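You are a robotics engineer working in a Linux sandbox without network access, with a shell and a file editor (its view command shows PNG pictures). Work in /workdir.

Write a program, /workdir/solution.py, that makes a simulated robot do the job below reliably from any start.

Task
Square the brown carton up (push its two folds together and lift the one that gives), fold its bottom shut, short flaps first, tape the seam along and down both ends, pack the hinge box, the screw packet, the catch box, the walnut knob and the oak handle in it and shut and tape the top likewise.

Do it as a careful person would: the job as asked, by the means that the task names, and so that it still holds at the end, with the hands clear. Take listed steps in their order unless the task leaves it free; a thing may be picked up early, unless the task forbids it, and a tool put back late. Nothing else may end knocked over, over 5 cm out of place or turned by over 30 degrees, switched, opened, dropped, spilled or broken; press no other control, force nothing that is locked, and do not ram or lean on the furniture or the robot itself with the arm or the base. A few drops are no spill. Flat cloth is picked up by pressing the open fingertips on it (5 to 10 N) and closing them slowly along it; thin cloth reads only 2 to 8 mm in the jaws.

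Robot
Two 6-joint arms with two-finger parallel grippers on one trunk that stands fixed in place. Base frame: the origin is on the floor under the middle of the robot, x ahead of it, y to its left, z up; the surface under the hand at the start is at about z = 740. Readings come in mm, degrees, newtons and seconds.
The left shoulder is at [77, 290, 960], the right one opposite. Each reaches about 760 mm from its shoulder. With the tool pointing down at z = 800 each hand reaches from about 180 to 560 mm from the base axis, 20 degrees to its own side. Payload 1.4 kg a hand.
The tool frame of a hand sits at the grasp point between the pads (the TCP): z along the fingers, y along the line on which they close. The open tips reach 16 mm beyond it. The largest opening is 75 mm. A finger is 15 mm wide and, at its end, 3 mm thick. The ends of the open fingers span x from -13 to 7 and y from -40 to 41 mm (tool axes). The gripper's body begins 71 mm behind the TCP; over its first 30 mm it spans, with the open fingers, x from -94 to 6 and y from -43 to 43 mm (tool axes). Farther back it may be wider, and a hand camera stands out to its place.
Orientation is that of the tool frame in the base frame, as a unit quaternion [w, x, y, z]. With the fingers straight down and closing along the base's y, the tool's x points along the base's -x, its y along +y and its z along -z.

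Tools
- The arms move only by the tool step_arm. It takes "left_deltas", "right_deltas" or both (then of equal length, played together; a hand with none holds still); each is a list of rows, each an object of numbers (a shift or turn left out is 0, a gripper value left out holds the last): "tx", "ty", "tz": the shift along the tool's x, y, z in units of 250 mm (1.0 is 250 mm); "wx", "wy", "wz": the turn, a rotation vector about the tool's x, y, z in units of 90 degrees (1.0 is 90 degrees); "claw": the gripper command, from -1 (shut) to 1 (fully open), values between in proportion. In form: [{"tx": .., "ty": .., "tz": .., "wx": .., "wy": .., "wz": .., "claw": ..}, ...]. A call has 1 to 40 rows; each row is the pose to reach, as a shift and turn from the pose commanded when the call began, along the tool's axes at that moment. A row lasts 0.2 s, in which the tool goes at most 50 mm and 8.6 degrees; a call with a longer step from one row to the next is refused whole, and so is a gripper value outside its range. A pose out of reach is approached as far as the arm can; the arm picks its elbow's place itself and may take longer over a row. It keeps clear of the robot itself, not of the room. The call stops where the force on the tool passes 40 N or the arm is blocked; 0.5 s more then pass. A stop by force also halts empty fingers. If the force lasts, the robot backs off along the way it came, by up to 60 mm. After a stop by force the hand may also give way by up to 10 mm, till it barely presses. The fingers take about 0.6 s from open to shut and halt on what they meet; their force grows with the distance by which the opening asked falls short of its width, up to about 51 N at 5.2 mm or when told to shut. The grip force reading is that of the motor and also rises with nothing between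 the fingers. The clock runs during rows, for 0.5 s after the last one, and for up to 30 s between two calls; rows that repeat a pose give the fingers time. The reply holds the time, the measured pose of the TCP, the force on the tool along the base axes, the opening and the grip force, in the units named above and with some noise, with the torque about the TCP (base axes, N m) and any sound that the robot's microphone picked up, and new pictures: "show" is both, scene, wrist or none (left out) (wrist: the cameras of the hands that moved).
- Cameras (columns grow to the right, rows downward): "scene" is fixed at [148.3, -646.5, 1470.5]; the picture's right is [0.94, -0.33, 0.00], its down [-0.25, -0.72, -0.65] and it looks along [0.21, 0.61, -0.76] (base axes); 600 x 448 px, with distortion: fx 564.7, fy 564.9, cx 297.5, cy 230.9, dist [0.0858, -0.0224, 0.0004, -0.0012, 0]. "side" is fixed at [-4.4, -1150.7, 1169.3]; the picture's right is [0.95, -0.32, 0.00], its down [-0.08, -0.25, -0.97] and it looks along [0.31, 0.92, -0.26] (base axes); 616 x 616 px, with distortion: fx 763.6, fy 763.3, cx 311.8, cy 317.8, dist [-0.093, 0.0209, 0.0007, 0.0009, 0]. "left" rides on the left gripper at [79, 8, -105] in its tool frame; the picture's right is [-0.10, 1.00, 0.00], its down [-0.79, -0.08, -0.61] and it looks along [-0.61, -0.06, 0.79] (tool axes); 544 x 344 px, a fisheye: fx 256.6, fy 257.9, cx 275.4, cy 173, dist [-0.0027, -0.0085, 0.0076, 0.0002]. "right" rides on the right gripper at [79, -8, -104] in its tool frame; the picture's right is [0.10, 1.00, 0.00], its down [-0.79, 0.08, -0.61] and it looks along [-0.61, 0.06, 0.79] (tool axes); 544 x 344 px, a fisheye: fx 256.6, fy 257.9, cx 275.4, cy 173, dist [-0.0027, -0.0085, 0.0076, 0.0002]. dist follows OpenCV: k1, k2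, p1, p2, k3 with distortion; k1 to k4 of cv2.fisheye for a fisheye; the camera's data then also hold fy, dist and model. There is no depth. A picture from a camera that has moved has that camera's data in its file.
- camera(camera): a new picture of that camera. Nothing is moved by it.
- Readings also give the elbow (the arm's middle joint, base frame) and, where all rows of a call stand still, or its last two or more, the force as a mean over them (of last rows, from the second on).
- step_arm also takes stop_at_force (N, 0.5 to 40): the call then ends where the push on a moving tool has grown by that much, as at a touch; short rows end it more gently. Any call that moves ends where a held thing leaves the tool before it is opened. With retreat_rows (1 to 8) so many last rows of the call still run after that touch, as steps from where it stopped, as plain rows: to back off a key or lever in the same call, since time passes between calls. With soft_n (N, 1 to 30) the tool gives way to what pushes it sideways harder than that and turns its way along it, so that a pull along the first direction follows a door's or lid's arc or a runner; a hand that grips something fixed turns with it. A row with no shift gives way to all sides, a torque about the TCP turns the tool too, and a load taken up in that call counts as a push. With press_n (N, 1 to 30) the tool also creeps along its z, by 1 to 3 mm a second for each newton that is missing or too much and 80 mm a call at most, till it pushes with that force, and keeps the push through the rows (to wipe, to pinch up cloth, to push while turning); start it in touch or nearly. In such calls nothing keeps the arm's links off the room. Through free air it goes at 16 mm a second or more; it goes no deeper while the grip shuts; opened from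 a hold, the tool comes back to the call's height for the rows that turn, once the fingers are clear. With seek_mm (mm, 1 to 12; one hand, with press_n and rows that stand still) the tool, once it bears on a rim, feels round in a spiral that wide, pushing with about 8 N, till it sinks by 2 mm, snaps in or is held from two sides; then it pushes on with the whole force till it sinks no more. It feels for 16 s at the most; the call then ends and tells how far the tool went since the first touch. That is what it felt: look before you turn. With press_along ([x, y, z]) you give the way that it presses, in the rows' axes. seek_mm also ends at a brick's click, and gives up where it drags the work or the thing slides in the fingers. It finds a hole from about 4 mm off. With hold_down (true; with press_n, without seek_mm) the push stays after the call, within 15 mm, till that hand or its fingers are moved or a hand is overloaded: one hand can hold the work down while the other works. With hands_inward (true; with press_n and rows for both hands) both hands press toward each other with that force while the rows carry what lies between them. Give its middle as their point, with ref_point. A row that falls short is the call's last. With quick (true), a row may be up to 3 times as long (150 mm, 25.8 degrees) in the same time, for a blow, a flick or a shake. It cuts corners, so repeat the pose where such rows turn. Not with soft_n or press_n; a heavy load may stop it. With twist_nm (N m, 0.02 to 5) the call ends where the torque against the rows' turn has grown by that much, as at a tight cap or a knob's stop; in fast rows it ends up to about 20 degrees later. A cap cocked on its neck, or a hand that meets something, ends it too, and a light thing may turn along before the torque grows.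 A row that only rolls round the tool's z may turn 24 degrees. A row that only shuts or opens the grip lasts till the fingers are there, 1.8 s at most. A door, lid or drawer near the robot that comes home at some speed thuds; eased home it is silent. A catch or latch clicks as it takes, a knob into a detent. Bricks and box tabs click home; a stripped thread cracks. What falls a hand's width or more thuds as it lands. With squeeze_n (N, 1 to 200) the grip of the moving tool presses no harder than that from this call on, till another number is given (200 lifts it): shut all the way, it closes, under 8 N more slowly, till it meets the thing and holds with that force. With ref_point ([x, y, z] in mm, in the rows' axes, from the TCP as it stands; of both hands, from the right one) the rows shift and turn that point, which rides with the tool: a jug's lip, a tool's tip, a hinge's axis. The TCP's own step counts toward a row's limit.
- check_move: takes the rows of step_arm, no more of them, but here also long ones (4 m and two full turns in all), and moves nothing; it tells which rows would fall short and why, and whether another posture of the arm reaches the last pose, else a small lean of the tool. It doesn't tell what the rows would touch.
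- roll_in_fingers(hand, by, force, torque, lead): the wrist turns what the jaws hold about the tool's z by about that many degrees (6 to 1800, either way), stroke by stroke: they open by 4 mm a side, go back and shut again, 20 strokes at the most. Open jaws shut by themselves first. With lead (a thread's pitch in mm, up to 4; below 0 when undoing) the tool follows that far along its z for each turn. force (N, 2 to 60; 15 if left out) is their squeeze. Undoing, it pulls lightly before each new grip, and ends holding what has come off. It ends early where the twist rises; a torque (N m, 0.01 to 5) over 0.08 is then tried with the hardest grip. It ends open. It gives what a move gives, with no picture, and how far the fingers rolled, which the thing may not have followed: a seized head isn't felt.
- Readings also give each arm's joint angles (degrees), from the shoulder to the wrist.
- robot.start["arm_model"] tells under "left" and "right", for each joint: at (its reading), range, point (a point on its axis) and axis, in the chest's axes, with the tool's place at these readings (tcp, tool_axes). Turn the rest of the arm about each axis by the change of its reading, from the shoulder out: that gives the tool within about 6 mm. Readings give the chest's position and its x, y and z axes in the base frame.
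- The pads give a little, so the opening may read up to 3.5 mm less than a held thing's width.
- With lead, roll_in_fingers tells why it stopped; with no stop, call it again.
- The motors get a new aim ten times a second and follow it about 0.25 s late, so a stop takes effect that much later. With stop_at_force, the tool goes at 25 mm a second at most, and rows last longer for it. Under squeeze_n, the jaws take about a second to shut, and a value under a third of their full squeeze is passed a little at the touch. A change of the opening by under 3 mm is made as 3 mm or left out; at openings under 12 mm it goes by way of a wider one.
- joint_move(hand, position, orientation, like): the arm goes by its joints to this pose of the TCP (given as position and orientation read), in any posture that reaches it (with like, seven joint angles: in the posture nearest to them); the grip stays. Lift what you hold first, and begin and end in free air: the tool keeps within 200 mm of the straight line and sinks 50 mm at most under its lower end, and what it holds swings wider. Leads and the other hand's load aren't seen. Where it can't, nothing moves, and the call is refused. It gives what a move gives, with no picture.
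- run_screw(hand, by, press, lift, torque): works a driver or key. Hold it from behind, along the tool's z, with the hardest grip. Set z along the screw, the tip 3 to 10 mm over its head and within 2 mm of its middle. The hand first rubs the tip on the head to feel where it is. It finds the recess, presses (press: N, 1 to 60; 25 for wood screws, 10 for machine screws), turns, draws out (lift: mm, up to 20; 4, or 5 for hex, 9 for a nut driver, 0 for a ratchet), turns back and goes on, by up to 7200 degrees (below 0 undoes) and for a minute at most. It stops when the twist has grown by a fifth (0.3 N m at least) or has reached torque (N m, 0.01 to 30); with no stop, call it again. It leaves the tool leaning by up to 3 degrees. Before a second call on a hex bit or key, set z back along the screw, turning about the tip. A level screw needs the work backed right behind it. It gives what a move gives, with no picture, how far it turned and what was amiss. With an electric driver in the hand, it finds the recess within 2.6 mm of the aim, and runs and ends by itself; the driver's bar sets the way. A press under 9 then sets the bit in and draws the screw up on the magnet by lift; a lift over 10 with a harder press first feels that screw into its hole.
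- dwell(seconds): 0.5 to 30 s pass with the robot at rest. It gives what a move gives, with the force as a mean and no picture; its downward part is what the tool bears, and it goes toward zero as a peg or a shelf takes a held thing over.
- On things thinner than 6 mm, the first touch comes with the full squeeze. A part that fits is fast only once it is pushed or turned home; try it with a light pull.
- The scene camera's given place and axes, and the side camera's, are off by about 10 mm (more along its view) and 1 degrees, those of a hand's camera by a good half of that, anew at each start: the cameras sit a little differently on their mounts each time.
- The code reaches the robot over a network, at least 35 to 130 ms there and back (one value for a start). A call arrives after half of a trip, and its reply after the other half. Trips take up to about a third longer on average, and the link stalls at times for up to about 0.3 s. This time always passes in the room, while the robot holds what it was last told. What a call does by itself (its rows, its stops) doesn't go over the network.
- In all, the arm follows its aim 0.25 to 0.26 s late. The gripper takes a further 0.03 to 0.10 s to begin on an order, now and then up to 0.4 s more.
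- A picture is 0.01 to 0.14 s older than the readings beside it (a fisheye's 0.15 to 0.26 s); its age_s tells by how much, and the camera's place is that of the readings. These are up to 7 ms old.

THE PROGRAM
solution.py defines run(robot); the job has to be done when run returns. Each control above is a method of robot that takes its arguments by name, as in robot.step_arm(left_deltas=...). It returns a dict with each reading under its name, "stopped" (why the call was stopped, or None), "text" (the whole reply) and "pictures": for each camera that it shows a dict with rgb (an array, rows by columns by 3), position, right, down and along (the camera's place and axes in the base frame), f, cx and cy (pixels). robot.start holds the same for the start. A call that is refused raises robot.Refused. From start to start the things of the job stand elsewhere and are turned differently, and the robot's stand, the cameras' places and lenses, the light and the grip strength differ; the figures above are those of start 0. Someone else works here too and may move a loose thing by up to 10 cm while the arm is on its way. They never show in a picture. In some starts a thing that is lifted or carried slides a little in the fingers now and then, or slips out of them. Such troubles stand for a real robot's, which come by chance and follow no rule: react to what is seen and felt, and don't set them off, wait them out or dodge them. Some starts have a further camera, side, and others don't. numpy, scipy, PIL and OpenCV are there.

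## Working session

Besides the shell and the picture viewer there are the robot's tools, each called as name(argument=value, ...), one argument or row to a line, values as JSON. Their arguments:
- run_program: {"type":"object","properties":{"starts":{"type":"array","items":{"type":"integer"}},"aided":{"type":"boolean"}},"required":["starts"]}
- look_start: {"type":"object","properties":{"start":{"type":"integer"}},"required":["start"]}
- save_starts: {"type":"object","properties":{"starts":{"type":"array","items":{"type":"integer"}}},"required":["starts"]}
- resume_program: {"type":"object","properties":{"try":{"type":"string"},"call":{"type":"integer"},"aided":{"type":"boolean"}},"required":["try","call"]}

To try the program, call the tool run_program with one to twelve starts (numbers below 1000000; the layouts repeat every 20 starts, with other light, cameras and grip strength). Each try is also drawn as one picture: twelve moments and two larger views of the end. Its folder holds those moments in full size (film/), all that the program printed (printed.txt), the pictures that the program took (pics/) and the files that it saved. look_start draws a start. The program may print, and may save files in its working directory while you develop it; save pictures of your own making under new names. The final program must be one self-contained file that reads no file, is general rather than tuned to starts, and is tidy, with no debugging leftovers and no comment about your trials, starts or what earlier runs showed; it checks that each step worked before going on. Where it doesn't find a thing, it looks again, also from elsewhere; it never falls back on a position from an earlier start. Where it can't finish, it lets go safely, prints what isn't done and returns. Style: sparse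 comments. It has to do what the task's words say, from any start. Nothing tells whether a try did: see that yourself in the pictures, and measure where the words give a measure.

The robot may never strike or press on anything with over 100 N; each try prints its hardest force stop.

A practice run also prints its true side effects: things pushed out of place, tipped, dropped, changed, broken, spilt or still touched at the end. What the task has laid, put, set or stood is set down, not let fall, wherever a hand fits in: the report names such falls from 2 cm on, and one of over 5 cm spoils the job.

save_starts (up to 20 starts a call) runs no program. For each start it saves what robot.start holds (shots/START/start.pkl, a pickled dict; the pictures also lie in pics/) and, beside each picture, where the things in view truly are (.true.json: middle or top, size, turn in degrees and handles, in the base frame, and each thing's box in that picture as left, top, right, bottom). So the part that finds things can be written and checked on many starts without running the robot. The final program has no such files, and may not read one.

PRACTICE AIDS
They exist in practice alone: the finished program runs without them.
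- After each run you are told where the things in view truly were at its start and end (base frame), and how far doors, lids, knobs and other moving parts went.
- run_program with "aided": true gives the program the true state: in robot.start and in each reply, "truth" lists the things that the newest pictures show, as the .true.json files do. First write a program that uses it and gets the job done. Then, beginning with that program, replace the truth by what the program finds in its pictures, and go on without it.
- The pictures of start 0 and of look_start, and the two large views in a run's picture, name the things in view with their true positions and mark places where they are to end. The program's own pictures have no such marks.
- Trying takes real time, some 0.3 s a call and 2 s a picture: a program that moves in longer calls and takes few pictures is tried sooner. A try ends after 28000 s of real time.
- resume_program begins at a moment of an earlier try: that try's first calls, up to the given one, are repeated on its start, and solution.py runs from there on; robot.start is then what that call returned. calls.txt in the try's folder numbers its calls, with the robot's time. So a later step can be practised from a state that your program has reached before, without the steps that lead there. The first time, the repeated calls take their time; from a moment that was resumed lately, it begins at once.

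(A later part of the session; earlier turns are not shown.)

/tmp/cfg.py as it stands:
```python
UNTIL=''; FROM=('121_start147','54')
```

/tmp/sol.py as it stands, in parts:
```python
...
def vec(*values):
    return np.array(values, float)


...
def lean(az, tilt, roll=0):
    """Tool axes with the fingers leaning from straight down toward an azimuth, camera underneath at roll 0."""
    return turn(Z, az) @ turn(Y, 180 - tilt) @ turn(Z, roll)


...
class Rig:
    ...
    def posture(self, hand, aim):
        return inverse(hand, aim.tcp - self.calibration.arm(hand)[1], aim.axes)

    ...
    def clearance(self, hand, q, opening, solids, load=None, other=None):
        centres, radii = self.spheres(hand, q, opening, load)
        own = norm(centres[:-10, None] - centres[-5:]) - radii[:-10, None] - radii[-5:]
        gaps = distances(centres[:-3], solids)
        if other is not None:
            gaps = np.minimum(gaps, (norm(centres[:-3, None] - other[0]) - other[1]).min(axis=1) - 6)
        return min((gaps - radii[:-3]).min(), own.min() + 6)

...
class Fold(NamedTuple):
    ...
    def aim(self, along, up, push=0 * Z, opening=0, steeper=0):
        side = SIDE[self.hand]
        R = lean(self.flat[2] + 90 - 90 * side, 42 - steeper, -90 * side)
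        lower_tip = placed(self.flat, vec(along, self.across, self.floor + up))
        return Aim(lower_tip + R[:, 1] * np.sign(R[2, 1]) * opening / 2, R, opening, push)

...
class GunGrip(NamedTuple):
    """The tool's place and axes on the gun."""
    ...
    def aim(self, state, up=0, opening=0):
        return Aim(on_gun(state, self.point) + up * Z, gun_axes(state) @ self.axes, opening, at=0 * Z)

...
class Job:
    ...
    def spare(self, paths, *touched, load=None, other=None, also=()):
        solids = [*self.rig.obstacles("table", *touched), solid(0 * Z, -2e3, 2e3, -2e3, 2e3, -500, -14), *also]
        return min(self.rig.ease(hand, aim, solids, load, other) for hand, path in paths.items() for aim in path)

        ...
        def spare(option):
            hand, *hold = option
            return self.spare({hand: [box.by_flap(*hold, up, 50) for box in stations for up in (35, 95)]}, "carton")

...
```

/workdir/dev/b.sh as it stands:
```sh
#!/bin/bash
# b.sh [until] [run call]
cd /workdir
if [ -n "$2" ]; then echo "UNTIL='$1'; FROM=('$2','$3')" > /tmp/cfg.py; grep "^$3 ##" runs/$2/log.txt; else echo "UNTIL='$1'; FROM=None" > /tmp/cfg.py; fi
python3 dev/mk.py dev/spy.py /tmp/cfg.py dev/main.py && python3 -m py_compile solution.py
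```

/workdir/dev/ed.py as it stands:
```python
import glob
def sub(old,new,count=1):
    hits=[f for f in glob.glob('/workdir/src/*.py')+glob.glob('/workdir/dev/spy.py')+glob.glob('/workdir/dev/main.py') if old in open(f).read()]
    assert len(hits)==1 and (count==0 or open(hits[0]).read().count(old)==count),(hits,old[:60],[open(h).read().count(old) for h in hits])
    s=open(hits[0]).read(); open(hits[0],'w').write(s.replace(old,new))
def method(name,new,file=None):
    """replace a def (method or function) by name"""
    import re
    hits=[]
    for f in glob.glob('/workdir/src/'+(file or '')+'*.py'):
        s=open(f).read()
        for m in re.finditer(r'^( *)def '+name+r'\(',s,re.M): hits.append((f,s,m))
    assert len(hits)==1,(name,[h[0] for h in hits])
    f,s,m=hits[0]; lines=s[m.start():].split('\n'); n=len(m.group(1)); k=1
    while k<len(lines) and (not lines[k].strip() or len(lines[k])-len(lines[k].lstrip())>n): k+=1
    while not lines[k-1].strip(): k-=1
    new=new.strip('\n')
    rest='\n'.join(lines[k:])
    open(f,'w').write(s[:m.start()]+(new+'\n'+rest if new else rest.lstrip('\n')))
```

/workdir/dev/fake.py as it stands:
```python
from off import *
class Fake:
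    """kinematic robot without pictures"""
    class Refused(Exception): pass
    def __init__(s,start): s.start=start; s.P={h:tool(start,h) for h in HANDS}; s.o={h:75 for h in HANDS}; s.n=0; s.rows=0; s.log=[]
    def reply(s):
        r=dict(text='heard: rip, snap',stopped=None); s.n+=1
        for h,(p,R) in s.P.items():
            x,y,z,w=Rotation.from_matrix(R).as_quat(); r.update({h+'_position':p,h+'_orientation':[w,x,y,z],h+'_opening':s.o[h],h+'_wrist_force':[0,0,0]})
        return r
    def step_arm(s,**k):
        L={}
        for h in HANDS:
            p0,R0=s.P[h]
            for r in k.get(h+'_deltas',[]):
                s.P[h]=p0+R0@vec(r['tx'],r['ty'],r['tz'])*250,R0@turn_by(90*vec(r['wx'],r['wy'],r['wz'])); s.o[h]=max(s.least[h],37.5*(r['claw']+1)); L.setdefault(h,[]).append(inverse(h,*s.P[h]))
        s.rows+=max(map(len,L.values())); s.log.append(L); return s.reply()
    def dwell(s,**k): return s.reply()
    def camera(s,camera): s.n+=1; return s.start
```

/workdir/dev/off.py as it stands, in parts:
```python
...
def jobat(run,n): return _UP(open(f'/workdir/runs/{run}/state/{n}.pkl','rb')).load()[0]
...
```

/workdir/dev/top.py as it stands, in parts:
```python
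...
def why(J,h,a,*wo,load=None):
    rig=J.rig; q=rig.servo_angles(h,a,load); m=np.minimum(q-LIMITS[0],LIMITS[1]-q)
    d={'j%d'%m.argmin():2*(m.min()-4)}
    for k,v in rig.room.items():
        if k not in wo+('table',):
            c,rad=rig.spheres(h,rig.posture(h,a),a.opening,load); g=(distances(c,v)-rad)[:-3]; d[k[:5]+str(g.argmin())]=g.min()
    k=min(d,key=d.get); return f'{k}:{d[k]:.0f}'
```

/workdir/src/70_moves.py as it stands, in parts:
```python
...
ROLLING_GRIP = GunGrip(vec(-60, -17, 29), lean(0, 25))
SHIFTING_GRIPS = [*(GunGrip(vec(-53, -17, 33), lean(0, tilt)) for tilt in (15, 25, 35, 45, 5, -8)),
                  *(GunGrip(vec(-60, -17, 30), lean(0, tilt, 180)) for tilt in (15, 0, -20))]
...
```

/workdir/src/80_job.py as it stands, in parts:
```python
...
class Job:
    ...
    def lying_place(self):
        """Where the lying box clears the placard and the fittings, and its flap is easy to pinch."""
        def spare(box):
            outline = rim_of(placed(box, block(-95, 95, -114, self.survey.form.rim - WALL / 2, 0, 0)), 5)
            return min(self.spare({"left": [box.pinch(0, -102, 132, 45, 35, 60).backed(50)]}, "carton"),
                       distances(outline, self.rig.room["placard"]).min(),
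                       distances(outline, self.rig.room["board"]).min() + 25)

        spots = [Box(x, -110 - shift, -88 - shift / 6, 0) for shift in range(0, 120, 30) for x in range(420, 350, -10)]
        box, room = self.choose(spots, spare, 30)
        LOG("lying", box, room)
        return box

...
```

resume_program(
  try="121_start147",
  call=54,
)

```text
start 147: the program ran to its end; ended at 1572 s after 579 calls; force stops 4, the hardest at 53 N; side effects: none; picture: runs/122_start147/film.png
truly, at the start (base frame, mm): brown carton middle [351.0, -203.0, 742.0], turned -151.0 degrees; hinge box middle [650.0, -2.0, 761.0], turned -41.0 degrees; brown carton inside top [331.0, -166.0, 808.0], turned -151.0 degrees; screw packet middle [600.0, -81.0, 763.0], turned -30.0 degrees; catch box middle [517.0, -20.0, 759.0], turned -37.0 degrees; walnut knob middle [562.0, 63.0, 765.0], turned -125.0 degrees; oak handle middle [465.0, 73.0, 760.0], turned -119.0 degrees; brown carton front bottom flap middle [312.0, -132.0, 742.0], turned to 0.0 degrees (shut 90.0, open 0.0); brown carton back bottom flap middle [198.0, -194.0, 750.0], turned to 0.0 degrees (shut 90.0, open 0.0); brown carton left bottom flap middle [340.0, -121.0, 748.0], turned to 0.0 degrees (shut 90.0, open 0.0); brown carton back wall middle [237.0, -266.0, 750.0], turned to 178.0 degrees (shut 90.0, open 0.0); brown carton left wall middle [378.0, -189.0, 748.0], turned to 2.0 degrees (shut 90.0, open 0.0); brown carton right bottom flap middle [174.0, -212.0, 744.0], turned to -0.0 degrees (shut 90.0, open 0.0); brown carton left top flap middle [415.0, -257.0, 748.0], turned to 0.0 degrees (shut 90.0, open 0.0); brown carton front top flap middle [390.0, -274.0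, 742.0], turned to 0.0 degrees (shut 90.0, open 0.0); brown carton back top flap middle [276.0, -337.0, 750.0], turned to 0.0 degrees (shut 90.0, open 0.0)
truly, at the end (base frame, mm): brown carton middle [421.0, -75.0, 790.0], turned -43.0 degrees; hinge box middle [420.0, -181.0, 760.0], turned 44.0 degrees; brown carton inside top [376.0, -124.0, 748.0], turned -43.0 degrees; screw packet middle [395.0, -128.0, 761.0], turned 49.0 degrees; catch box middle [323.0, -104.0, 758.0], turned 47.0 degrees; walnut knob middle [361.0, -172.0, 761.0], turned -62.0 degrees; oak handle middle [361.0, -115.0, 756.0], turned 51.0 degrees; blue tape gun middle [82.0, -524.0, 769.0], turned -23.0 degrees; brown carton left top flap middle [332.0, -82.0, 831.0], turned to 96.1 degrees (shut 90.0, open 0.0); brown carton left wall middle [307.0, -61.0, 790.0], turned to 87.1 degrees (shut 90.0, open 0.0); brown carton front top flap middle [399.0, -99.0, 838.0], turned to 90.6 degrees (shut 90.0, open 0.0); yellow duster middle [205.0, -844.0, 760.0], its own corners [[274.0, -855.0, 741.0], [249.0, -936.0, 743.0], [231.0, -809.0, 784.0], [204.0, -749.0, 741.0]], 20% lying open; brown carton back wall middle [335.0, -177.0, 790.0], turned to 92.9 degrees (shut 90.0, open 0.0); carton leaflet middle [554.0, -450.0, 873.0], turned -133.0 degrees; brown carton left bottom flap middle [332.0, -82.0, 746.0], turned to 89.8 degrees (shut 90.0, open 0.0); brown carton back top flap middle [358.0, -153.0, 838.0], turned to 90.4 degrees (shut 90.0, open 0.0)
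truly, parts that move: brown carton front bottom flap turns from 90 (shut) to 0 (open) degrees: 0 at the start, -1.5 to 90.7 on the way, 90.1 at the end; brown carton back bottom flap turns from 90 (shut) to 0 (open) degrees: 0 at the start, -17 to 90.7 on the way, 90.1 at the end; brown carton left bottom flap turns from 90 (shut) to 0 (open) degrees: 0 at the start, 0 to 165.8 on the way, 89.8 at the end; brown carton back wall turns from 90 (shut) to 0 (open) degrees: 178 at the start, 45 to 178 on the way, 92.9 at the end; brown carton left wall turns from 90 (shut) to 0 (open) degrees: 2 at the start, 2 to 135 on the way, 87.1 at the end; brown carton right bottom flap turns from 90 (shut) to 0 (open) degrees: -0 at the start, -0 to 166.6 on the way, 89.8 at the end; brown carton left top flap turns from 90 (shut) to 0 (open) degrees: 0 at the start, -2.9 to 159.7 on the way, 96.1 at the end; brown carton front top flap turns from 90 (shut) to 0 (open) degrees: 0 at the start, -14.1 to 90.6 on the way, 90.6 at the end
FAILED 171 turn the tape gun a move ended early: stopped in row 8 (right hand): the force
FAILED 203 turn the tape gun a move ended early: stopped in row 8 (right hand): the force
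FAILED 219 turn the tape gun a move ended early: stopped in row 8 (right hand): the force
FAILED 589 put the tape gun back a move ended early: stopped in row 8 (right hand): the force
```

```bash
cd /workdir; cut -c1-190 runs/122*/log.txt | grep -v "heard\|still there" | head -90
```

```text
54 ## square the carton 148
59 flat [ 348.1 -209.  -150.9] 0.93 
59 room to square -93.25
59 flat goal [ 365. -225. -110.] 13.18
59 stances {'left': (35, 20, -40), 'right': (-20, 110, 0)} 20
69 slid [ 1.6 -4.2  1.5] [ 1.5  1.7 -0.3] [ 3.7 -1.8  6.1] [-3.2  0.8  3.6]
75 flat [ 359.2 -223.5 -121. ] 0.97 
75 room to square -35.45
75 flat goal [ 365. -225. -110.] 13.18
75 stances {'left': (35, 20, 0), 'right': (35, 20, 85)} 16
85 slid [-10.2  -0.4  -3. ] [-1.4 -2.5  2.6] [-0.2 -1.8  7. ] [-7.5  0.4 15.2]
91 flat [ 362.5 -231.4 -108.6] 0.89 
91 room to square 5.56
101 floor -2.51 0.60 [-2.8  4.   4.9] [ 0.1 -3.7  9.4] 0.00 0.00
103 push 4.50 [320.5  -1.3   7.8] 5.24 [ 7.1 10.8  8.1] [ -3.9 -10.3   2.4]
104 push 18 [318.4  -0.6   9.4] [11.3 16.7  8.1] [ -5.6 -15.4   0.6]
105 push 25 [317.4  -0.2  11.9] [11.7 22.2  8.4] [ -7.2 -25.3   0.6]
106 push 30 [316.   -1.3  16.3] [10.4 27.2  8.9] [-10.5 -31.    2. ]
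107 thirty 5.34 [303.2   2.5  69.6] [ 2.3 13.   5. ] [ -3.9 -12.5   4.2]
109 cradle [ 0.4 -2.6  4.7]
112 over [-1.  -5.8 20.8]
118 box [ 372.4 -209.5 -109.4    1.1   -1.     1.1  -15.7    2.4] 0.88  
118 ## turn the bottom up 415
118 workplace Box(x=410, y=-140, yaw=-44, rim=162) 21.06
118 pinch (55, 35, -20) 24.43
125 pinched 7.20 [0.5 0.7 2.6]
126 in line 2.90 [ 0.5 -0.8 -0.4]
127 hang 2.90 [-0.5  2.8 -2.1]
128 down 2.90 [-2.3  0.5  1.9]
135 box [ 395.5 -144.6  -45.3   -6.3   -3.1   -1.7   -6.9    2.5] 0.95  
135 room to work 22.33
135 ## fold the short bottom flaps 506
143 ready [-1.1  0.5 -0.1] [-4.9 -1.  -0.6]
144 in [ 0.7 -1.6  2.5] [0.4 0.7 2.3]
146 pliers [ 1.9 -2.8 -2.5] [-2.9  0.8  0.2] 17.90 16.80
154 box [ 394.3 -147.2  -43.8   -0.2   -1.    90.    -9.7   90. ] 0.87  
154 room to work 16.65
154 ## fold the long bottom flaps 592
162 pressed [-4.  20.2  3.9] [ -0.7 -23.8   5.2] [ 0.3  0.2 14.3] [-0.2 -0.4 12. ]
168 box [ 389.6 -144.6  -42.1   -3.4   51.2   90.    48.3   90. ] 0.90  
168 room to work 10.50
168 ## turn the tape gun 658
168 shift [  73.5 -555.9  348.3    0. ] 9.09 (1, 1) [-0.1  0.  -1. ]
170 gun [  74. -533.  337.    0.] 0.52 1.22 True [ 108. -566.   74.    0.] 0.62 0.63 False 
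171   > stopped in row 8 (right hand): the force on the tool passed its limit at 50 N (the readings are from after the stop); the commanded pose is now the measured one
171 FAILED turn the tape gun a move ended early: stopped in row 8 (right hand): the force on the tool passed its limit at 50 N (the readings are from after the stop); the commanded pose is n
171 failed [[-0.5, 0.7, 0.9], [-0.02, -0.03, 0.02], [0.9, 0.0, 1.5], [0.04, 0.03, 0.02]]
171 ## find the carton again 674
184 identify (162, False, array([ 389., -146.,  -43.,   -3.,   55.,   90.,   48.,   90.]), 0.87)  
184 room to work 12.23
184 ## turn the tape gun 718
184 shift [  74.  -558.3  346.6    0. ] 9.09 (1, 1) [-0.1  0.  -1. ]
186 gun [  74. -533.  336.    0.] 0.47 1.16 False [ 108. -565.   75.    0.] 0.76 0.74 False 
188 gun [  75. -531.  338.    0.] 0.60 0.87 False [ 136. -543.  341.   90.] 0.32 0.73 False 
192 gun [  73. -531.  338.    0.] 0.94 1.87 True [  73. -537.  -11.    0.] 0.56 1.19 False 
194 gun [  74. -534.  338.    0.] 0.46 1.14 False [ 109. -565.   75.    0.] 0.71 0.48 False 
196 gun [  76. -531.  338.    0.] 0.60 0.89 False [  82. -532.  339. -180.] 1.00 0.83 False 
200 gun [  73. -532.  338.    0.] 0.90 1.74 True [  73. -538.  -11.    0.] 0.51 1.03 False 
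202 gun [  74. -534.  336.    0.] 0.51 1.19 True [ 107. -566.   74.    0.] 0.71 0.48 False 
203   > stopped in row 8 (right hand): the force on the tool passed its limit at 53 N (the readings are from after the stop); the commanded pose is now the measured one
203 FAILED turn the tape gun a move ended early: stopped in row 8 (right hand): the force on the tool passed its limit at 53 N (the readings are from after the stop); the commanded pose is n
203 failed [[0.2, 1.2, -1.8], [0.01, -0.02, 0.04], [0.5, -2.0, 2.9], [0.04, -0.16, -0.05]]
203 ## find the carton again 833
216 identify (162, False, array([ 390., -145.,  -43.,   -3.,   52.,   90.,   49.,   90.]), 0.87)  
216 room to work 13.43
216 ## turn the tape gun 869
216 shift [  73.5 -558.6  346.5    0. ] 9.09 (1, 1) [-0.1  0.  -1. ]
218 gun [  74. -533.  336.    0.] 0.54 1.27 True [ 106. -566.   71.    0.] 0.58 0.67 False 
219   > stopped in row 8 (right hand): the force on the tool passed its limit at 48 N (the readings are from after the stop); the commanded pose is now the measured one
219 FAILED turn the tape gun a move ended early: stopped in row 8 (right hand): the force on the tool passed its limit at 48 N (the readings are from after the stop); the commanded pose is n
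219 failed [[0.1, -0.2, -0.2], [-0.05, -0.01, 0.02], [0.6, 0.8, 3.3], [0.03, -0.08, -0.01]]
219 ## find the carton again 882
232 identify (162, False, array([ 390., -146.,  -43.,   -3.,   55.,   90.,   48.,   90.]), 0.88)  
232 room to work 12.03
232 ## turn the tape gun 921
232 shift [  73.6 -558.3  346.3    0. ] 9.09 (1, 1) [-0.1  0.  -1. ]
234 gun [  75. -533.  336.    0.] 0.46 1.13 False [ 105. -564.   70.    0.] 0.38 0.60 False 
236 gun [  76. -531.  338.    0.] 0.59 0.87 False [  72. -517.  345.   90.] 0.55 0.68 False 
240 gun [  73. -531.  338.    0.] 0.92 1.84 True [  88. -534.  340. -180.] 0.72 0.94 True 
242 gun [  74. -533.  337.    0.] 0.43 1.14 False [ 109. -565.   76.    0.] 0.74 0.50 False 
244 gun [  76. -531.  338.    0.] 0.59 0.88 False [  74. -521.  342.  -90.] 0.56 0.67 False 
248 gun [  73. -532.  338.    0.] 0.88 1.68 True [  73. -538.  -11.    0.] 0.51 1.05 False 
250 gun [  74. -533.  337.    0.] 0.46 1.16 False [ 107. -564.   73.    0.] 0.54 0.41 False 
252 gun [  76. -531.  338.    0.] 0.62 0.91 False [  71. -518.  345.   90.] 0.55 0.75 False 
256 gun [  73. -532.  338.    0.] 0.88 1.65 True [  86. -541.  336. -180.] 0.55 0.74 False 
258 gun [  74. -533.  336.    0.] 0.45 1.10 False [ 108. -565.   75.    0.] 0.75 0.49 False 
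260 gun [  77. -531.  338.    0.] 0.59 0.88 False [ 145. -542.  343.   90.] 0.37 0.80 False 
264 gun [  73. -531.  338.    0.] 0.94 1.86 True [  88. -535.  340. -180.] 0.66 0.88 False 
266 gun held 22.40 [-1.4  1.8 14.2]
272 gun laid 1 [ 0.2 -0.5  3.4]
```

```bash
cd /workdir; awk '$1>272' runs/122*/log.txt | cut -c1-130 | grep -v "heard\|still there\| gun \[\|room to work\|seam\|grasp\|lower\|workplace" | head -90; grep -h -A3 "shift.*\[ 0.1  0" runs/*/log.txt | grep "held\|stopped" | cut -c1-100; cat > /tmp/a.py <<'E'
from top import *
J=jobat('122_start147',168); S=J.survey
for x,z,t in ((-53,33,15),(-53,33,5),(-53,33,0),(-53,33,-8),(-58,33,0),(-58,35,-4),(-60,35,-8),(-56,36,0)):
    g=GunGrip(vec(x,-17,z),lean(0,t))
    print(x,z,t,[round(J.spare({"right":[g.aim(S.gun,up,o)]},'gun')) for up,o in ((0,60),(90,60),(0,50))],why(J,'right',g.aim(S.gun,0,60),'gun'),round(J.rig.clearance("right", J.rig.posture('right',g.aim(S.gun, 0, 30)),30, J.rig.room["gun"][1:])))
E
dev/py /tmp/a.py
```

```text
275 ## tape the bottom 1167
279 gun held 21.80 [-0.1  0.5  0.3]
279 low way (130, 310, -520) 16.40
289 press [-28.2  -0.2   3.3] [-0.8  0.7 18.4] [109.8  -0.1 -45.1] [ 7.9 -0.6 -4.3] 90
290 wall [-28.2  -0.2   3.3] [-0.3  1.2 18.7] [109.2  -1.1  -6.3] [ 4.   0.7 -5. ] 88
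292 top [-28.2  -0.2   3.3] [-0.9  0.1 18.5] [45.3 -0.1 14.8] [ 2.  -0.4  9.2] 76
298 passed [-3.3 43.6  4.9] [-0.5  0.4 15.3] [-73.4   1.2  14.5] [ 0.1 -0.1  6.6] 44
304 down [30.8 -1.9  2.2] [ 0.6 -0.7 20.3] [-112.6    1.2  -46.7] [-6.  -0.2 -3.6] 33
308 low way (130, 310, -540) 16.45
316 gun laid 1 [ 0.   0.4 -3.7]
319 ## check the bottom tape 1541
324 box [ 390.  -141.5  -42.7   -4.3   90.    90.    90.    90. ] 0.92  
328 tape [ 55.4  55.4  23.7  23.4  37.5 100.9  77.   43.8]
328 ## tip the carton over 1573
328 lying Box(x=420, y=-200, yaw=-103.0, rim=0) 31.94
328 bear ((60, 0), 10) ((60, 0), 9)
350 box [ 413.7 -169.8  -78.4    3.    -6.1   -0.3  -12.1    1. ] 0.87  
350 ## turn the top up 1663
350 pinch (55, 35, -20) 38.20
357 pinched 9.20 [-1.2 -1.7  4.7]
358 in line 2.90 [-0.1  0.2 -0.6]
359 hang 2.90 [ 1.7 -2.2  0.4]
360 down 2.90 [-2.6 -0.9 10.3]
367 box [ 379.8 -131.5  -44.3    2.2   -2.5   -2.8   -5.8    5.4] 0.92  
367 ## pack the hinge box 1748
370 close [649.1  -6.6 138.2   3.3] 0.91 1.00 
372 held 45.20 [-2.4  2.2  0.8]
390 box [ 380.5 -133.8  -44.3    2.9    2.4   -0.6   -8.5   -3. ] 0.97  
390 ## pack the screw packet 1829
393 close [597.1 -84.1 149.3   7.2] 0.93 1.00 
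395 held 39.40 [-2.2  1.9 -0.7]
413 box [ 380.4 -132.3  -44.3    3.    -0.2   -0.7   -7.5   -2.3] 0.92  
413 ## pack the catch box 1924
416 close [516.3 -26.5 142.3   3.7] 1.00 1.00 
418 held 31.20 [-3.2  2.1  0. ]
435 box [ 380.3 -132.4  -44.3    3.1   -1.1   -0.3   -7.7   -3.9] 0.90  
435 ## pack the walnut knob 2014
438 close [557.4  60.5 -15.1   6.8] 0.83 1.00 
440 held 37.10 [-0.2  0.2  0.4]
458 box [ 380.3 -133.1  -44.3    3.2   -1.3   -0.6   -7.8   -3.8] 0.91  
458 ## pack the oak handle 2100
461 close [462.   69.   60.4   3.2] 0.69 0.96 
463 held 17.60 [ 1.6  0.  -0.6]
480 box [ 380.4 -132.6  -44.4    3.2   -1.3   -0.8   -7.8   -2.8] 0.93  
480 ## fold the short top flaps 2197
488 ready [-0.2 -0.2  0.5] [-1.9  0.   0.2]
489 in [ 1.4 -0.5  3.2] [-2.7  0.9  2.2]
491 pliers [ 1.7 -1.   0.2] [-0.9 -1.5  0.3] 21.10 22.60
499 box [ 380.7 -133.2  -44.5    3.5   -0.9   90.    -7.2   90. ] 0.95  
499 ## fold the long top flaps 2292
507 pressed [-4.2 19.7  3.7] [ -0.4 -25.8   4.9] [-0.2  0.2 13.5] [ 0.2 -0.6 11. ]
513 box [ 376.9 -131.5  -41.6    2.2   50.5   90.    47.3   90. ] 0.92  
513 ## tape the top 2358
518 gun held 21.80 [ 0.5 -0.4 -0.6]
518 low way (130, 310, -540) 15.44
528 press [-32.   -1.5   2.7] [-1.2 -0.2 19.5] [110.6   1.2 -43.4] [ 6.9  1.1 -3.7] 89
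529 wall [-32.   -1.5   2.7] [ 0.2  0.5 19.1] [109.5   1.   -3.7] [ 3.3 -0.1 -5. ] 88
530 wall [-32.   -1.5   2.5] [-0.4  0.  18.8] [103.    4.4  14. ] [ 1.1  0.  -3.6] 84
531 wall [-32.   -1.5   2.5] [ 0.2  0.9 18.5] [99.8  2.3 17.3] [ 1.4  0.4 -3.6] 85
533 top [-32.   -1.4   2.6] [-0.1  0.4 18. ] [51.9  3.7 18.6] [2.4 0.2 9.4] 75
539 passed [-4.  44.5  4.4] [-0.2 -1.  16. ] [-71.4  -2.5  16.5] [ 2.1 -0.3  7.3] 43
546 down [30.  -1.8  2.4] [-0.7  0.9 20.5] [-116.6    2.   -49.9] [-6.5 -0.4 -1.9] 35
550 low way (130, 310, -540) 15.44
558 gun laid 1 [-0.2 -0.1 -1.2]
561 ## check the top tape 2787
566 box [ 375.6 -131.2  -42.9    3.8   90.    90.    90.    90. ] 0.85  
570 tape [101.  103.3  30.3  34.6  48.   75.9  93.9  69.5]
570 ## put the tape gun back 2825
570 shift [  72.8 -530.8  338.2    0. ] 9.09 (1, 1) [-0.1  0.  -1. ]
589   > stopped in row 8 (right hand): the force on the tool passed its limit at 50 N (the readings are from after the stop); the 
589 FAILED put the tape gun back a move ended early: stopped in row 8 (right hand): the force on the tool passed its limit at 50 N
589 failed [[0.4, 0.3, -0.1], [0.01, 0.01, 0.02], [1.5, 0.0, 1.8], [0.03, 0.05, -0.02]]
589 ## find the carton again 2937
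602 identify (99, False, array([ 376., -131.,  -43.,    3.,   90.,   90.,   90.,   90.]), 0.78)  
602 ## put the tape gun back 2977
602 shift [  72.8 -530.8  338.2    0. ] 9.09 (1, 1) [-0.1  0.  -1. ]
622 gun held 21.80 [-0.3  1.9 13.2]
628 gun laid 1 [ 1.7  0.4 10.2]
633 ## done
167 gun held 22.00 [-1.9  1.8  8.1]
463 gun held 21.70 [-1.5  1.8  2.9]
163 gun held 21.80 [2.2 0.7 3.5]
479 gun held 21.80 [-2.4  1.7  3.9]
149 gun held 22.00 [ 1.1 -0.2  3.2]
150   > stopped in row 4 (right hand): the force on the tool passed its limit at 40 N (the readings 
189 gun held 22.00 [ 1.7 -0.5  5.6]
208 gun held 21.80 [-1.3  1.7  4.9]
525 gun held 21.80 [-2.1  1.8  2.1]
154 gun held 21.80 [1.  0.9 4.7]
448 gun held 21.80 [-1.2  1.3  2.8]
160 gun held 21.80 [-0.1  1.1  5.1]
453 gun held 21.80 [0.  1.5 4.5]
153 gun held 21.80 [ 0.6 -0.6  3.4]
539 gun held 21.80 [0.9 0.  3.6]
540   > stopped in row 19 (right hand): the held thing left the tool; the commanded pose is now the 
563 gun held 21.80 [-0.9  0.8  4.8]
-53 33 15 [0, 18, 0] body17:10 16
-53 33 5 [7, 18, 11] body4:17 9
-53 33 0 [8, 19, 13] body4:19 6
-53 33 -8 [12, 19, 16] body4:22 1
-58 33 0 [7, 17, 11] body4:17 11
-58 35 -4 [8, 18, 13] body4:18 9
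-60 35 -8 [9, 17, 14] body4:19 8
-56 36 0 [7, 19, 12] body4:18 10
```

```bash
cd /workdir; cat > /tmp/e.py <<'E'
from ed import *
sub("for tilt in (15, 25, 35, 45, 5, -8)),","for tilt in (15, 25, 35, 45)),\n                  GunGrip(vec(-56, -17, 33), lean(0, 5)),")
sub("-88 - shift / 6","-88 - shift / 15")
E
dev/py /tmp/e.py; K="flat goal,lying,shift,swing,pinch" PYTHONUNBUFFERED=1 timeout 500 dev/py dev/dry.py 7 0 11 8 6| cut -c1-300; dev/b.sh
```

```text
7 12 s 288 3660 | flat [ 350 -230 -110] 7 | pinch (45, 35, -20) 22 | shift [ 69 -578 -21  0] 3 (1, 1) [ 0 0 -1] | lying (380, -200, -94.0) 33 | pinch (55, 35, -20) 20 | shift [ 69 -518 -21  0] 3 (1, 1) [ 0 0 -1]
0 10 s 284 3547 | flat [ 410 -100 -84] 11 | pinch (55, 35, -20) 31 | shift [ 299 -501  8  0] 7 (1, 1) [ 0 0 -1] | lying (400, -110, -88.0) 37 | pinch (55, 35, -20) 27 | shift [ 329 -476  -7  0] 7 (1, 1) [ 0 0 -1]
11 9 s 284 3511 | flat [ 400 -130 -88] 14 | pinch (55, 35, -20) 27 | shift [ 486 -598  25  0] 18 (1, 1) [ 0 0 -1] | lying (400, -110, -88.0) 31 | pinch (55, 35, -20) 27 | shift [ 516 -573 -15  0] 18 (1, 1) [ 0 0 -1]
8 9 s 268 3510 | flat [ 400 -150 -112] 14 | pinch (55, 35, -20) 38 | lying (420, -110, -88.0) 57 | pinch (55, 35, -20) 43 | askew oak handle
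6 9 s 273 3447 | flat [ 360 -170 -104] 14 | pinch (55, 50, -20) 18 | shift [ 471 -483  34  0] 24 (1, 1) [ 0 0 -1] | lying (420, -110, -88.0) 41 | pinch (55, 35, -20) 43
2360 lines
```

run_program(
  starts=[167,168,154,157,156,164,169,153,158,163],
)

```text
start 167: the program ran to its end; ended at 1177 s after 486 calls; force stops 0; side effects: none; picture: runs/123_start167/film.png
truly, at the start (base frame, mm): hinge box middle [650.0, -2.0, 761.0], turned -41.0 degrees; brown carton inside top [331.0, -166.0, 808.0], turned -151.0 degrees; screw packet middle [600.0, -81.0, 763.0], turned -30.0 degrees; catch box middle [517.0, -20.0, 759.0], turned -37.0 degrees; walnut knob middle [562.0, 63.0, 765.0], turned -125.0 degrees; oak handle middle [465.0, 73.0, 760.0], turned -119.0 degrees; brown carton left wall middle [378.0, -189.0, 748.0], turned to 2.0 degrees (shut 90.0, open 0.0); brown carton left top flap middle [415.0, -257.0, 748.0], turned to 0.0 degrees (shut 90.0, open 0.0); brown carton front top flap middle [390.0, -274.0, 742.0], turned to 0.0 degrees (shut 90.0, open 0.0); brown carton back wall middle [237.0, -266.0, 750.0], turned to 178.0 degrees (shut 90.0, open 0.0); brown carton left bottom flap middle [340.0, -121.0, 748.0], turned to 0.0 degrees (shut 90.0, open 0.0); brown carton back top flap middle [276.0, -337.0, 750.0], turned to 0.0 degrees (shut 90.0, open 0.0); brown carton front bottom flap middle [312.0, -132.0, 742.0], turned to 0.0 degrees (shut 90.0, open 0.0); brown carton back bottom flap middle [198.0, -194.0, 750.0], turned to 0.0 degrees (shut 90.0, open 0.0); brown carton right top flap middle [248.0, -348.0, 744.0], turned to -0.0 degrees (shut 90.0, open 0.0); brown carton right bottom flap middle [174.0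, -212.0, 744.0], turned to -0.0 degrees (shut 90.0, open 0.0)
truly, at the end (base frame, mm): brown carton middle [434.0, -75.0, 790.0], turned -47.0 degrees; hinge box middle [423.0, -177.0, 760.0], turned 36.0 degrees; brown carton inside top [385.0, -121.0, 748.0], turned -47.0 degrees; screw packet middle [405.0, -125.0, 761.0], turned 44.0 degrees; catch box middle [333.0, -96.0, 758.0], turned 43.0 degrees; walnut knob middle [364.0, -165.0, 761.0], turned -74.0 degrees; oak handle middle [372.0, -107.0, 758.0], turned 45.0 degrees; blue tape gun middle [69.0, -522.0, 769.0], turned -22.0 degrees; brown carton left wall middle [321.0, -51.0, 790.0], turned to 87.9 degrees (shut 90.0, open 0.0); brown carton left top flap middle [344.0, -75.0, 830.0], turned to 96.4 degrees (shut 90.0, open 0.0); brown carton front top flap middle [410.0, -98.0, 838.0], turned to 90.7 degrees (shut 90.0, open 0.0); carton leaflet middle [551.0, -449.0, 873.0], turned -133.0 degrees; yellow duster middle [205.0, -844.0, 760.0], its own corners [[274.0, -855.0, 741.0], [249.0, -936.0, 743.0], [231.0, -809.0, 784.0], [204.0, -749.0, 741.0]], 20% lying open; brown carton left bottom flap middle [344.0, -75.0, 746.0], turned to 89.8 degrees (shut 90.0, open 0.0); brown carton back wall middle [339.0, -169.0, 790.0], turned to 92.1 degrees (shut 90.0, open 0.0); brown carton back top flap middle [363.0, -147.0, 838.0], turned to 90.5 degrees (shut 90.0, open 0.0)
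truly, parts that move: brown carton left wall turns from 90 (shut) to 0 (open) degrees: 2 at the start, 2 to 135 on the way, 87.9 at the end; brown carton left top flap turns from 90 (shut) to 0 (open) degrees: 0 at the start, -0.1 to 159.1 on the way, 96.4 at the end; brown carton front top flap turns from 90 (shut) to 0 (open) degrees: 0 at the start, -14.1 to 90.7 on the way, 90.7 at the end; brown carton back wall turns from 90 (shut) to 0 (open) degrees: 178 at the start, 45 to 178 on the way, 92.1 at the end; brown carton left bottom flap turns from 90 (shut) to 0 (open) degrees: 0 at the start, 0 to 165 on the way, 89.8 at the end; brown carton back top flap turns from 90 (shut) to 0 (open) degrees: 0 at the start, -2.1 to 90.5 on the way, 90.5 at the end; brown carton front bottom flap turns from 90 (shut) to 0 (open) degrees: 0 at the start, -1.5 to 90.8 on the way, 90.2 at the end; brown carton back bottom flap turns from 90 (shut) to 0 (open) degrees: 0 at the start, -15.9 to 90.8 on the way, 90.2 at the end

start 168: the program ran to its end; ended at 1087 s after 450 calls; force stops 0; side effects: none; picture: runs/123_start168/film.png
truly, at the start (base frame, mm): brown carton middle [465.0, -179.0, 742.0], turned -92.0 degrees; hinge box middle [516.0, 198.0, 761.0], turned 154.0 degrees; brown carton inside top [423.0, -178.0, 808.0], turned -92.0 degrees; screw packet middle [544.0, 288.0, 763.0], turned 165.0 degrees; catch box middle [639.0, 250.0, 759.0], turned 158.0 degrees; walnut knob middle [618.0, 158.0, 765.0], turned 70.0 degrees; oak handle middle [714.0, 173.0, 760.0], turned 76.0 degrees; brown carton left bottom flap middle [388.0, -146.0, 748.0], turned to 0.0 degrees (shut 90.0, open 0.0); brown carton front bottom flap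 middle [384.0, -176.0, 742.0], turned to 0.0 degrees (shut 90.0, open 0.0); brown carton back bottom flap middle [380.0, -306.0, 750.0], turned to 0.0 degrees (shut 90.0, open 0.0); brown carton left wall middle [466.0, -149.0, 748.0], turned to 2.0 degrees (shut 90.0, open 0.0); brown carton right bottom flap middle [383.0, -336.0, 744.0], turned to -0.0 degrees (shut 90.0, open 0.0); brown carton back wall middle [461.0, -309.0, 750.0], turned to 178.0 degrees (shut 90.0, open 0.0); brown carton right wall middle [460.0, -339.0, 744.0], turned to 2.0 degrees (shut 90.0, open 0.0); brown carton left top flap middle [543.0, -151.0, 748.0], turned to 0.0 degrees (shut 90.0, open 0.0); brown carton front top flap middle [546.0, -181.0, 742.0], turned to 0.0 degrees (shut 90.0, open 0.0)
truly, at the end (base frame, mm): brown carton middle [447.0, -36.0, 790.0], turned -43.0 degrees; hinge box middle [445.0, -139.0, 760.0], turned -134.0 degrees; brown carton inside top [402.0, -85.0, 748.0], turned -43.0 degrees; screw packet middle [420.0, -90.0, 761.0], turned -130.0 degrees; catch box middle [348.0, -66.0, 758.0], turned -129.0 degrees; walnut knob middle [385.0, -129.0, 761.0], turned 133.0 degrees; oak handle middle [389.0, -77.0, 753.0], turned 50.0 degrees; brown carton left top flap middle [358.0, -43.0, 830.0], turned to 97.1 degrees (shut 90.0, open 0.0); brown carton left wall middle [333.0, -22.0, 790.0], turned to 87.0 degrees (shut 90.0, open 0.0); blue tape gun middle [445.0, -555.0, 769.0], turned 17.0 degrees; brown carton front top flap middle [425.0, -60.0, 838.0], turned to 90.6 degrees (shut 90.0, open 0.0); brown carton left bottom flap middle [359.0, -43.0, 746.0], turned to 89.8 degrees (shut 90.0, open 0.0); fittings board middle [616.0, 210.0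, 744.0], turned 70.0 degrees; brown carton back top flap middle [384.0, -114.0, 838.0], turned to 90.5 degrees (shut 90.0, open 0.0); brown carton front bottom flap middle [425.0, -60.0, 742.0], turned to 90.1 degrees (shut 90.0, open 0.0); brown carton back wall middle [361.0, -138.0, 790.0], turned to 93.0 degrees (shut 90.0, open 0.0)
truly, parts that move: brown carton left bottom flap turns from 90 (shut) to 0 (open) degrees: 0 at the start, 0 to 165.7 on the way, 89.8 at the end; brown carton front bottom flap turns from 90 (shut) to 0 (open) degrees: 0 at the start, -1.5 to 90.7 on the way, 90.1 at the end; brown carton back bottom flap turns from 90 (shut) to 0 (open) degrees: 0 at the start, -16.8 to 90.7 on the way, 90.1 at the end; brown carton left wall turns from 90 (shut) to 0 (open) degrees: 2 at the start, 2 to 135 on the way, 87 at the end; brown carton right bottom flap turns from 90 (shut) to 0 (open) degrees: -0 at the start, -0 to 167 on the way, 89.8 at the end; brown carton back wall turns from 90 (shut) to 0 (open) degrees: 178 at the start, 45 to 178 on the way, 93 at the end; brown carton right wall turns from 90 (shut) to 0 (open) degrees: 2 at the start, 2 to 135 on the way, 87 at the end; brown carton left top flap turns from 90 (shut) to 0 (open) degrees: 0 at the start, 0 to 159.8 on the way, 97.1 at the end

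start 154: the program ran to its end; ended at 1093 s after 475 calls; force stops 0; side effects: none; picture: runs/123_start154/film.png
truly, at the start (base frame, mm): brown carton middle [410.0, -203.0, 742.0], turned -75.0 degrees; hinge box middle [518.0, 298.0, 761.0], turned 61.0 degrees; brown carton inside top [369.0, -214.0, 808.0], turned -75.0 degrees; screw packet middle [607.0, 266.0, 763.0], turned 72.0 degrees; catch box middle [564.0, 172.0, 759.0], turned 65.0 degrees; walnut knob middle [473.0, 198.0, 765.0], turned -23.0 degrees; oak handle middle [484.0, 101.0, 760.0], turned -17.0 degrees; brown carton left wall middle [402.0, -174.0, 748.0], turned to 2.0 degrees (shut 90.0, open 0.0); brown carton left bottom flap middle [327.0, -195.0, 748.0], turned to 0.0 degrees (shut 90.0, open 0.0); brown carton front bottom flap middle [332.0, -225.0, 742.0], turned to 0.0 degrees (shut 90.0, open 0.0); brown carton left top flap middle [477.0, -154.0, 748.0], turned to 0.0 degrees (shut 90.0, open 0.0); brown carton front top flap middle [489.0, -182.0, 742.0], turned to 0.0 degrees (shut 90.0, open 0.0); brown carton back wall middle [444.0, -329.0, 750.0], turned to 178.0 degrees (shut 90.0, open 0.0); brown carton back bottom flap middle [366.0, -350.0, 750.0], turned to 0.0 degrees (shut 90.0, open 0.0); brown carton right wall middle [452.0, -358.0, 744.0], turned to 2.0 degrees (shut 90.0, open 0.0); brown carton back top flap middle [523.0, -307.0, 750.0], turned to 0.0 degrees (shut 90.0, open 0.0)
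truly, at the end (base frame, mm): brown carton middle [434.0, -58.0, 790.0], turned -45.0 degrees; hinge box middle [421.0, -163.0, 760.0], turned 44.0 degrees; brown carton inside top [387.0, -105.0, 748.0], turned -45.0 degrees; screw packet middle [405.0, -104.0, 759.0], turned 48.0 degrees; catch box middle [333.0, -84.0, 758.0], turned 45.0 degrees; walnut knob middle [364.0, -148.0, 761.0], turned 61.0 degrees; oak handle middle [369.0, -96.0, 758.0], turned 48.0 degrees; blue tape gun middle [383.0, -510.0, 769.0], turned -2.0 degrees; fittings board middle [525.0, 197.0, 744.0], turned -23.0 degrees; brown carton left wall middle [321.0, -40.0, 790.0], turned to 87.0 degrees (shut 90.0, open 0.0); brown carton left top flap middle [345.0, -62.0, 831.0], turned to 95.0 degrees (shut 90.0, open 0.0); brown carton front top flap middle [411.0, -81.0, 838.0], turned to 90.5 degrees (shut 90.0, open 0.0); brown carton left bottom flap middle [345.0, -62.0, 746.0], turned to 89.8 degrees (shut 90.0, open 0.0); brown carton back top flap middle [368.0, -134.0, 838.0], turned to 90.4 degrees (shut 90.0, open 0.0); brown carton back wall middle [345.0, -157.0, 790.0], turned to 93.0 degrees (shut 90.0, open 0.0); brown carton front bottom flap middle [411.0, -81.0, 742.0], turned to 90.2 degrees (shut 90.0, open 0.0)
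truly, parts that move: brown carton left wall turns from 90 (shut) to 0 (open) degrees: 2 at the start, 2 to 135 on the way, 87 at the end; brown carton left bottom flap turns from 90 (shut) to 0 (open) degrees: 0 at the start, 0 to 166.4 on the way, 89.8 at the end; brown carton front bottom flap turns from 90 (shut) to 0 (open) degrees: 0 at the start, -1.5 to 90.7 on the way, 90.2 at the end; brown carton left top flap turns from 90 (shut) to 0 (open) degrees: 0 at the start, -3.1 to 158.2 on the way, 95 at the end; brown carton front top flap turns from 90 (shut) to 0 (open) degrees: 0 at the start, -15.2 to 90.5 on the way, 90.5 at the end; brown carton back wall turns from 90 (shut) to 0 (open) degrees: 178 at the start, 45 to 178 on the way, 93 at the end; brown carton back bottom flap turns from 90 (shut) to 0 (open) degrees: 0 at the start, -23.4 to 90.8 on the way, 90.2 at the end; brown carton right wall turns from 90 (shut) to 0 (open) degrees: 2 at the start, 2 to 135 on the way, 87 at the end

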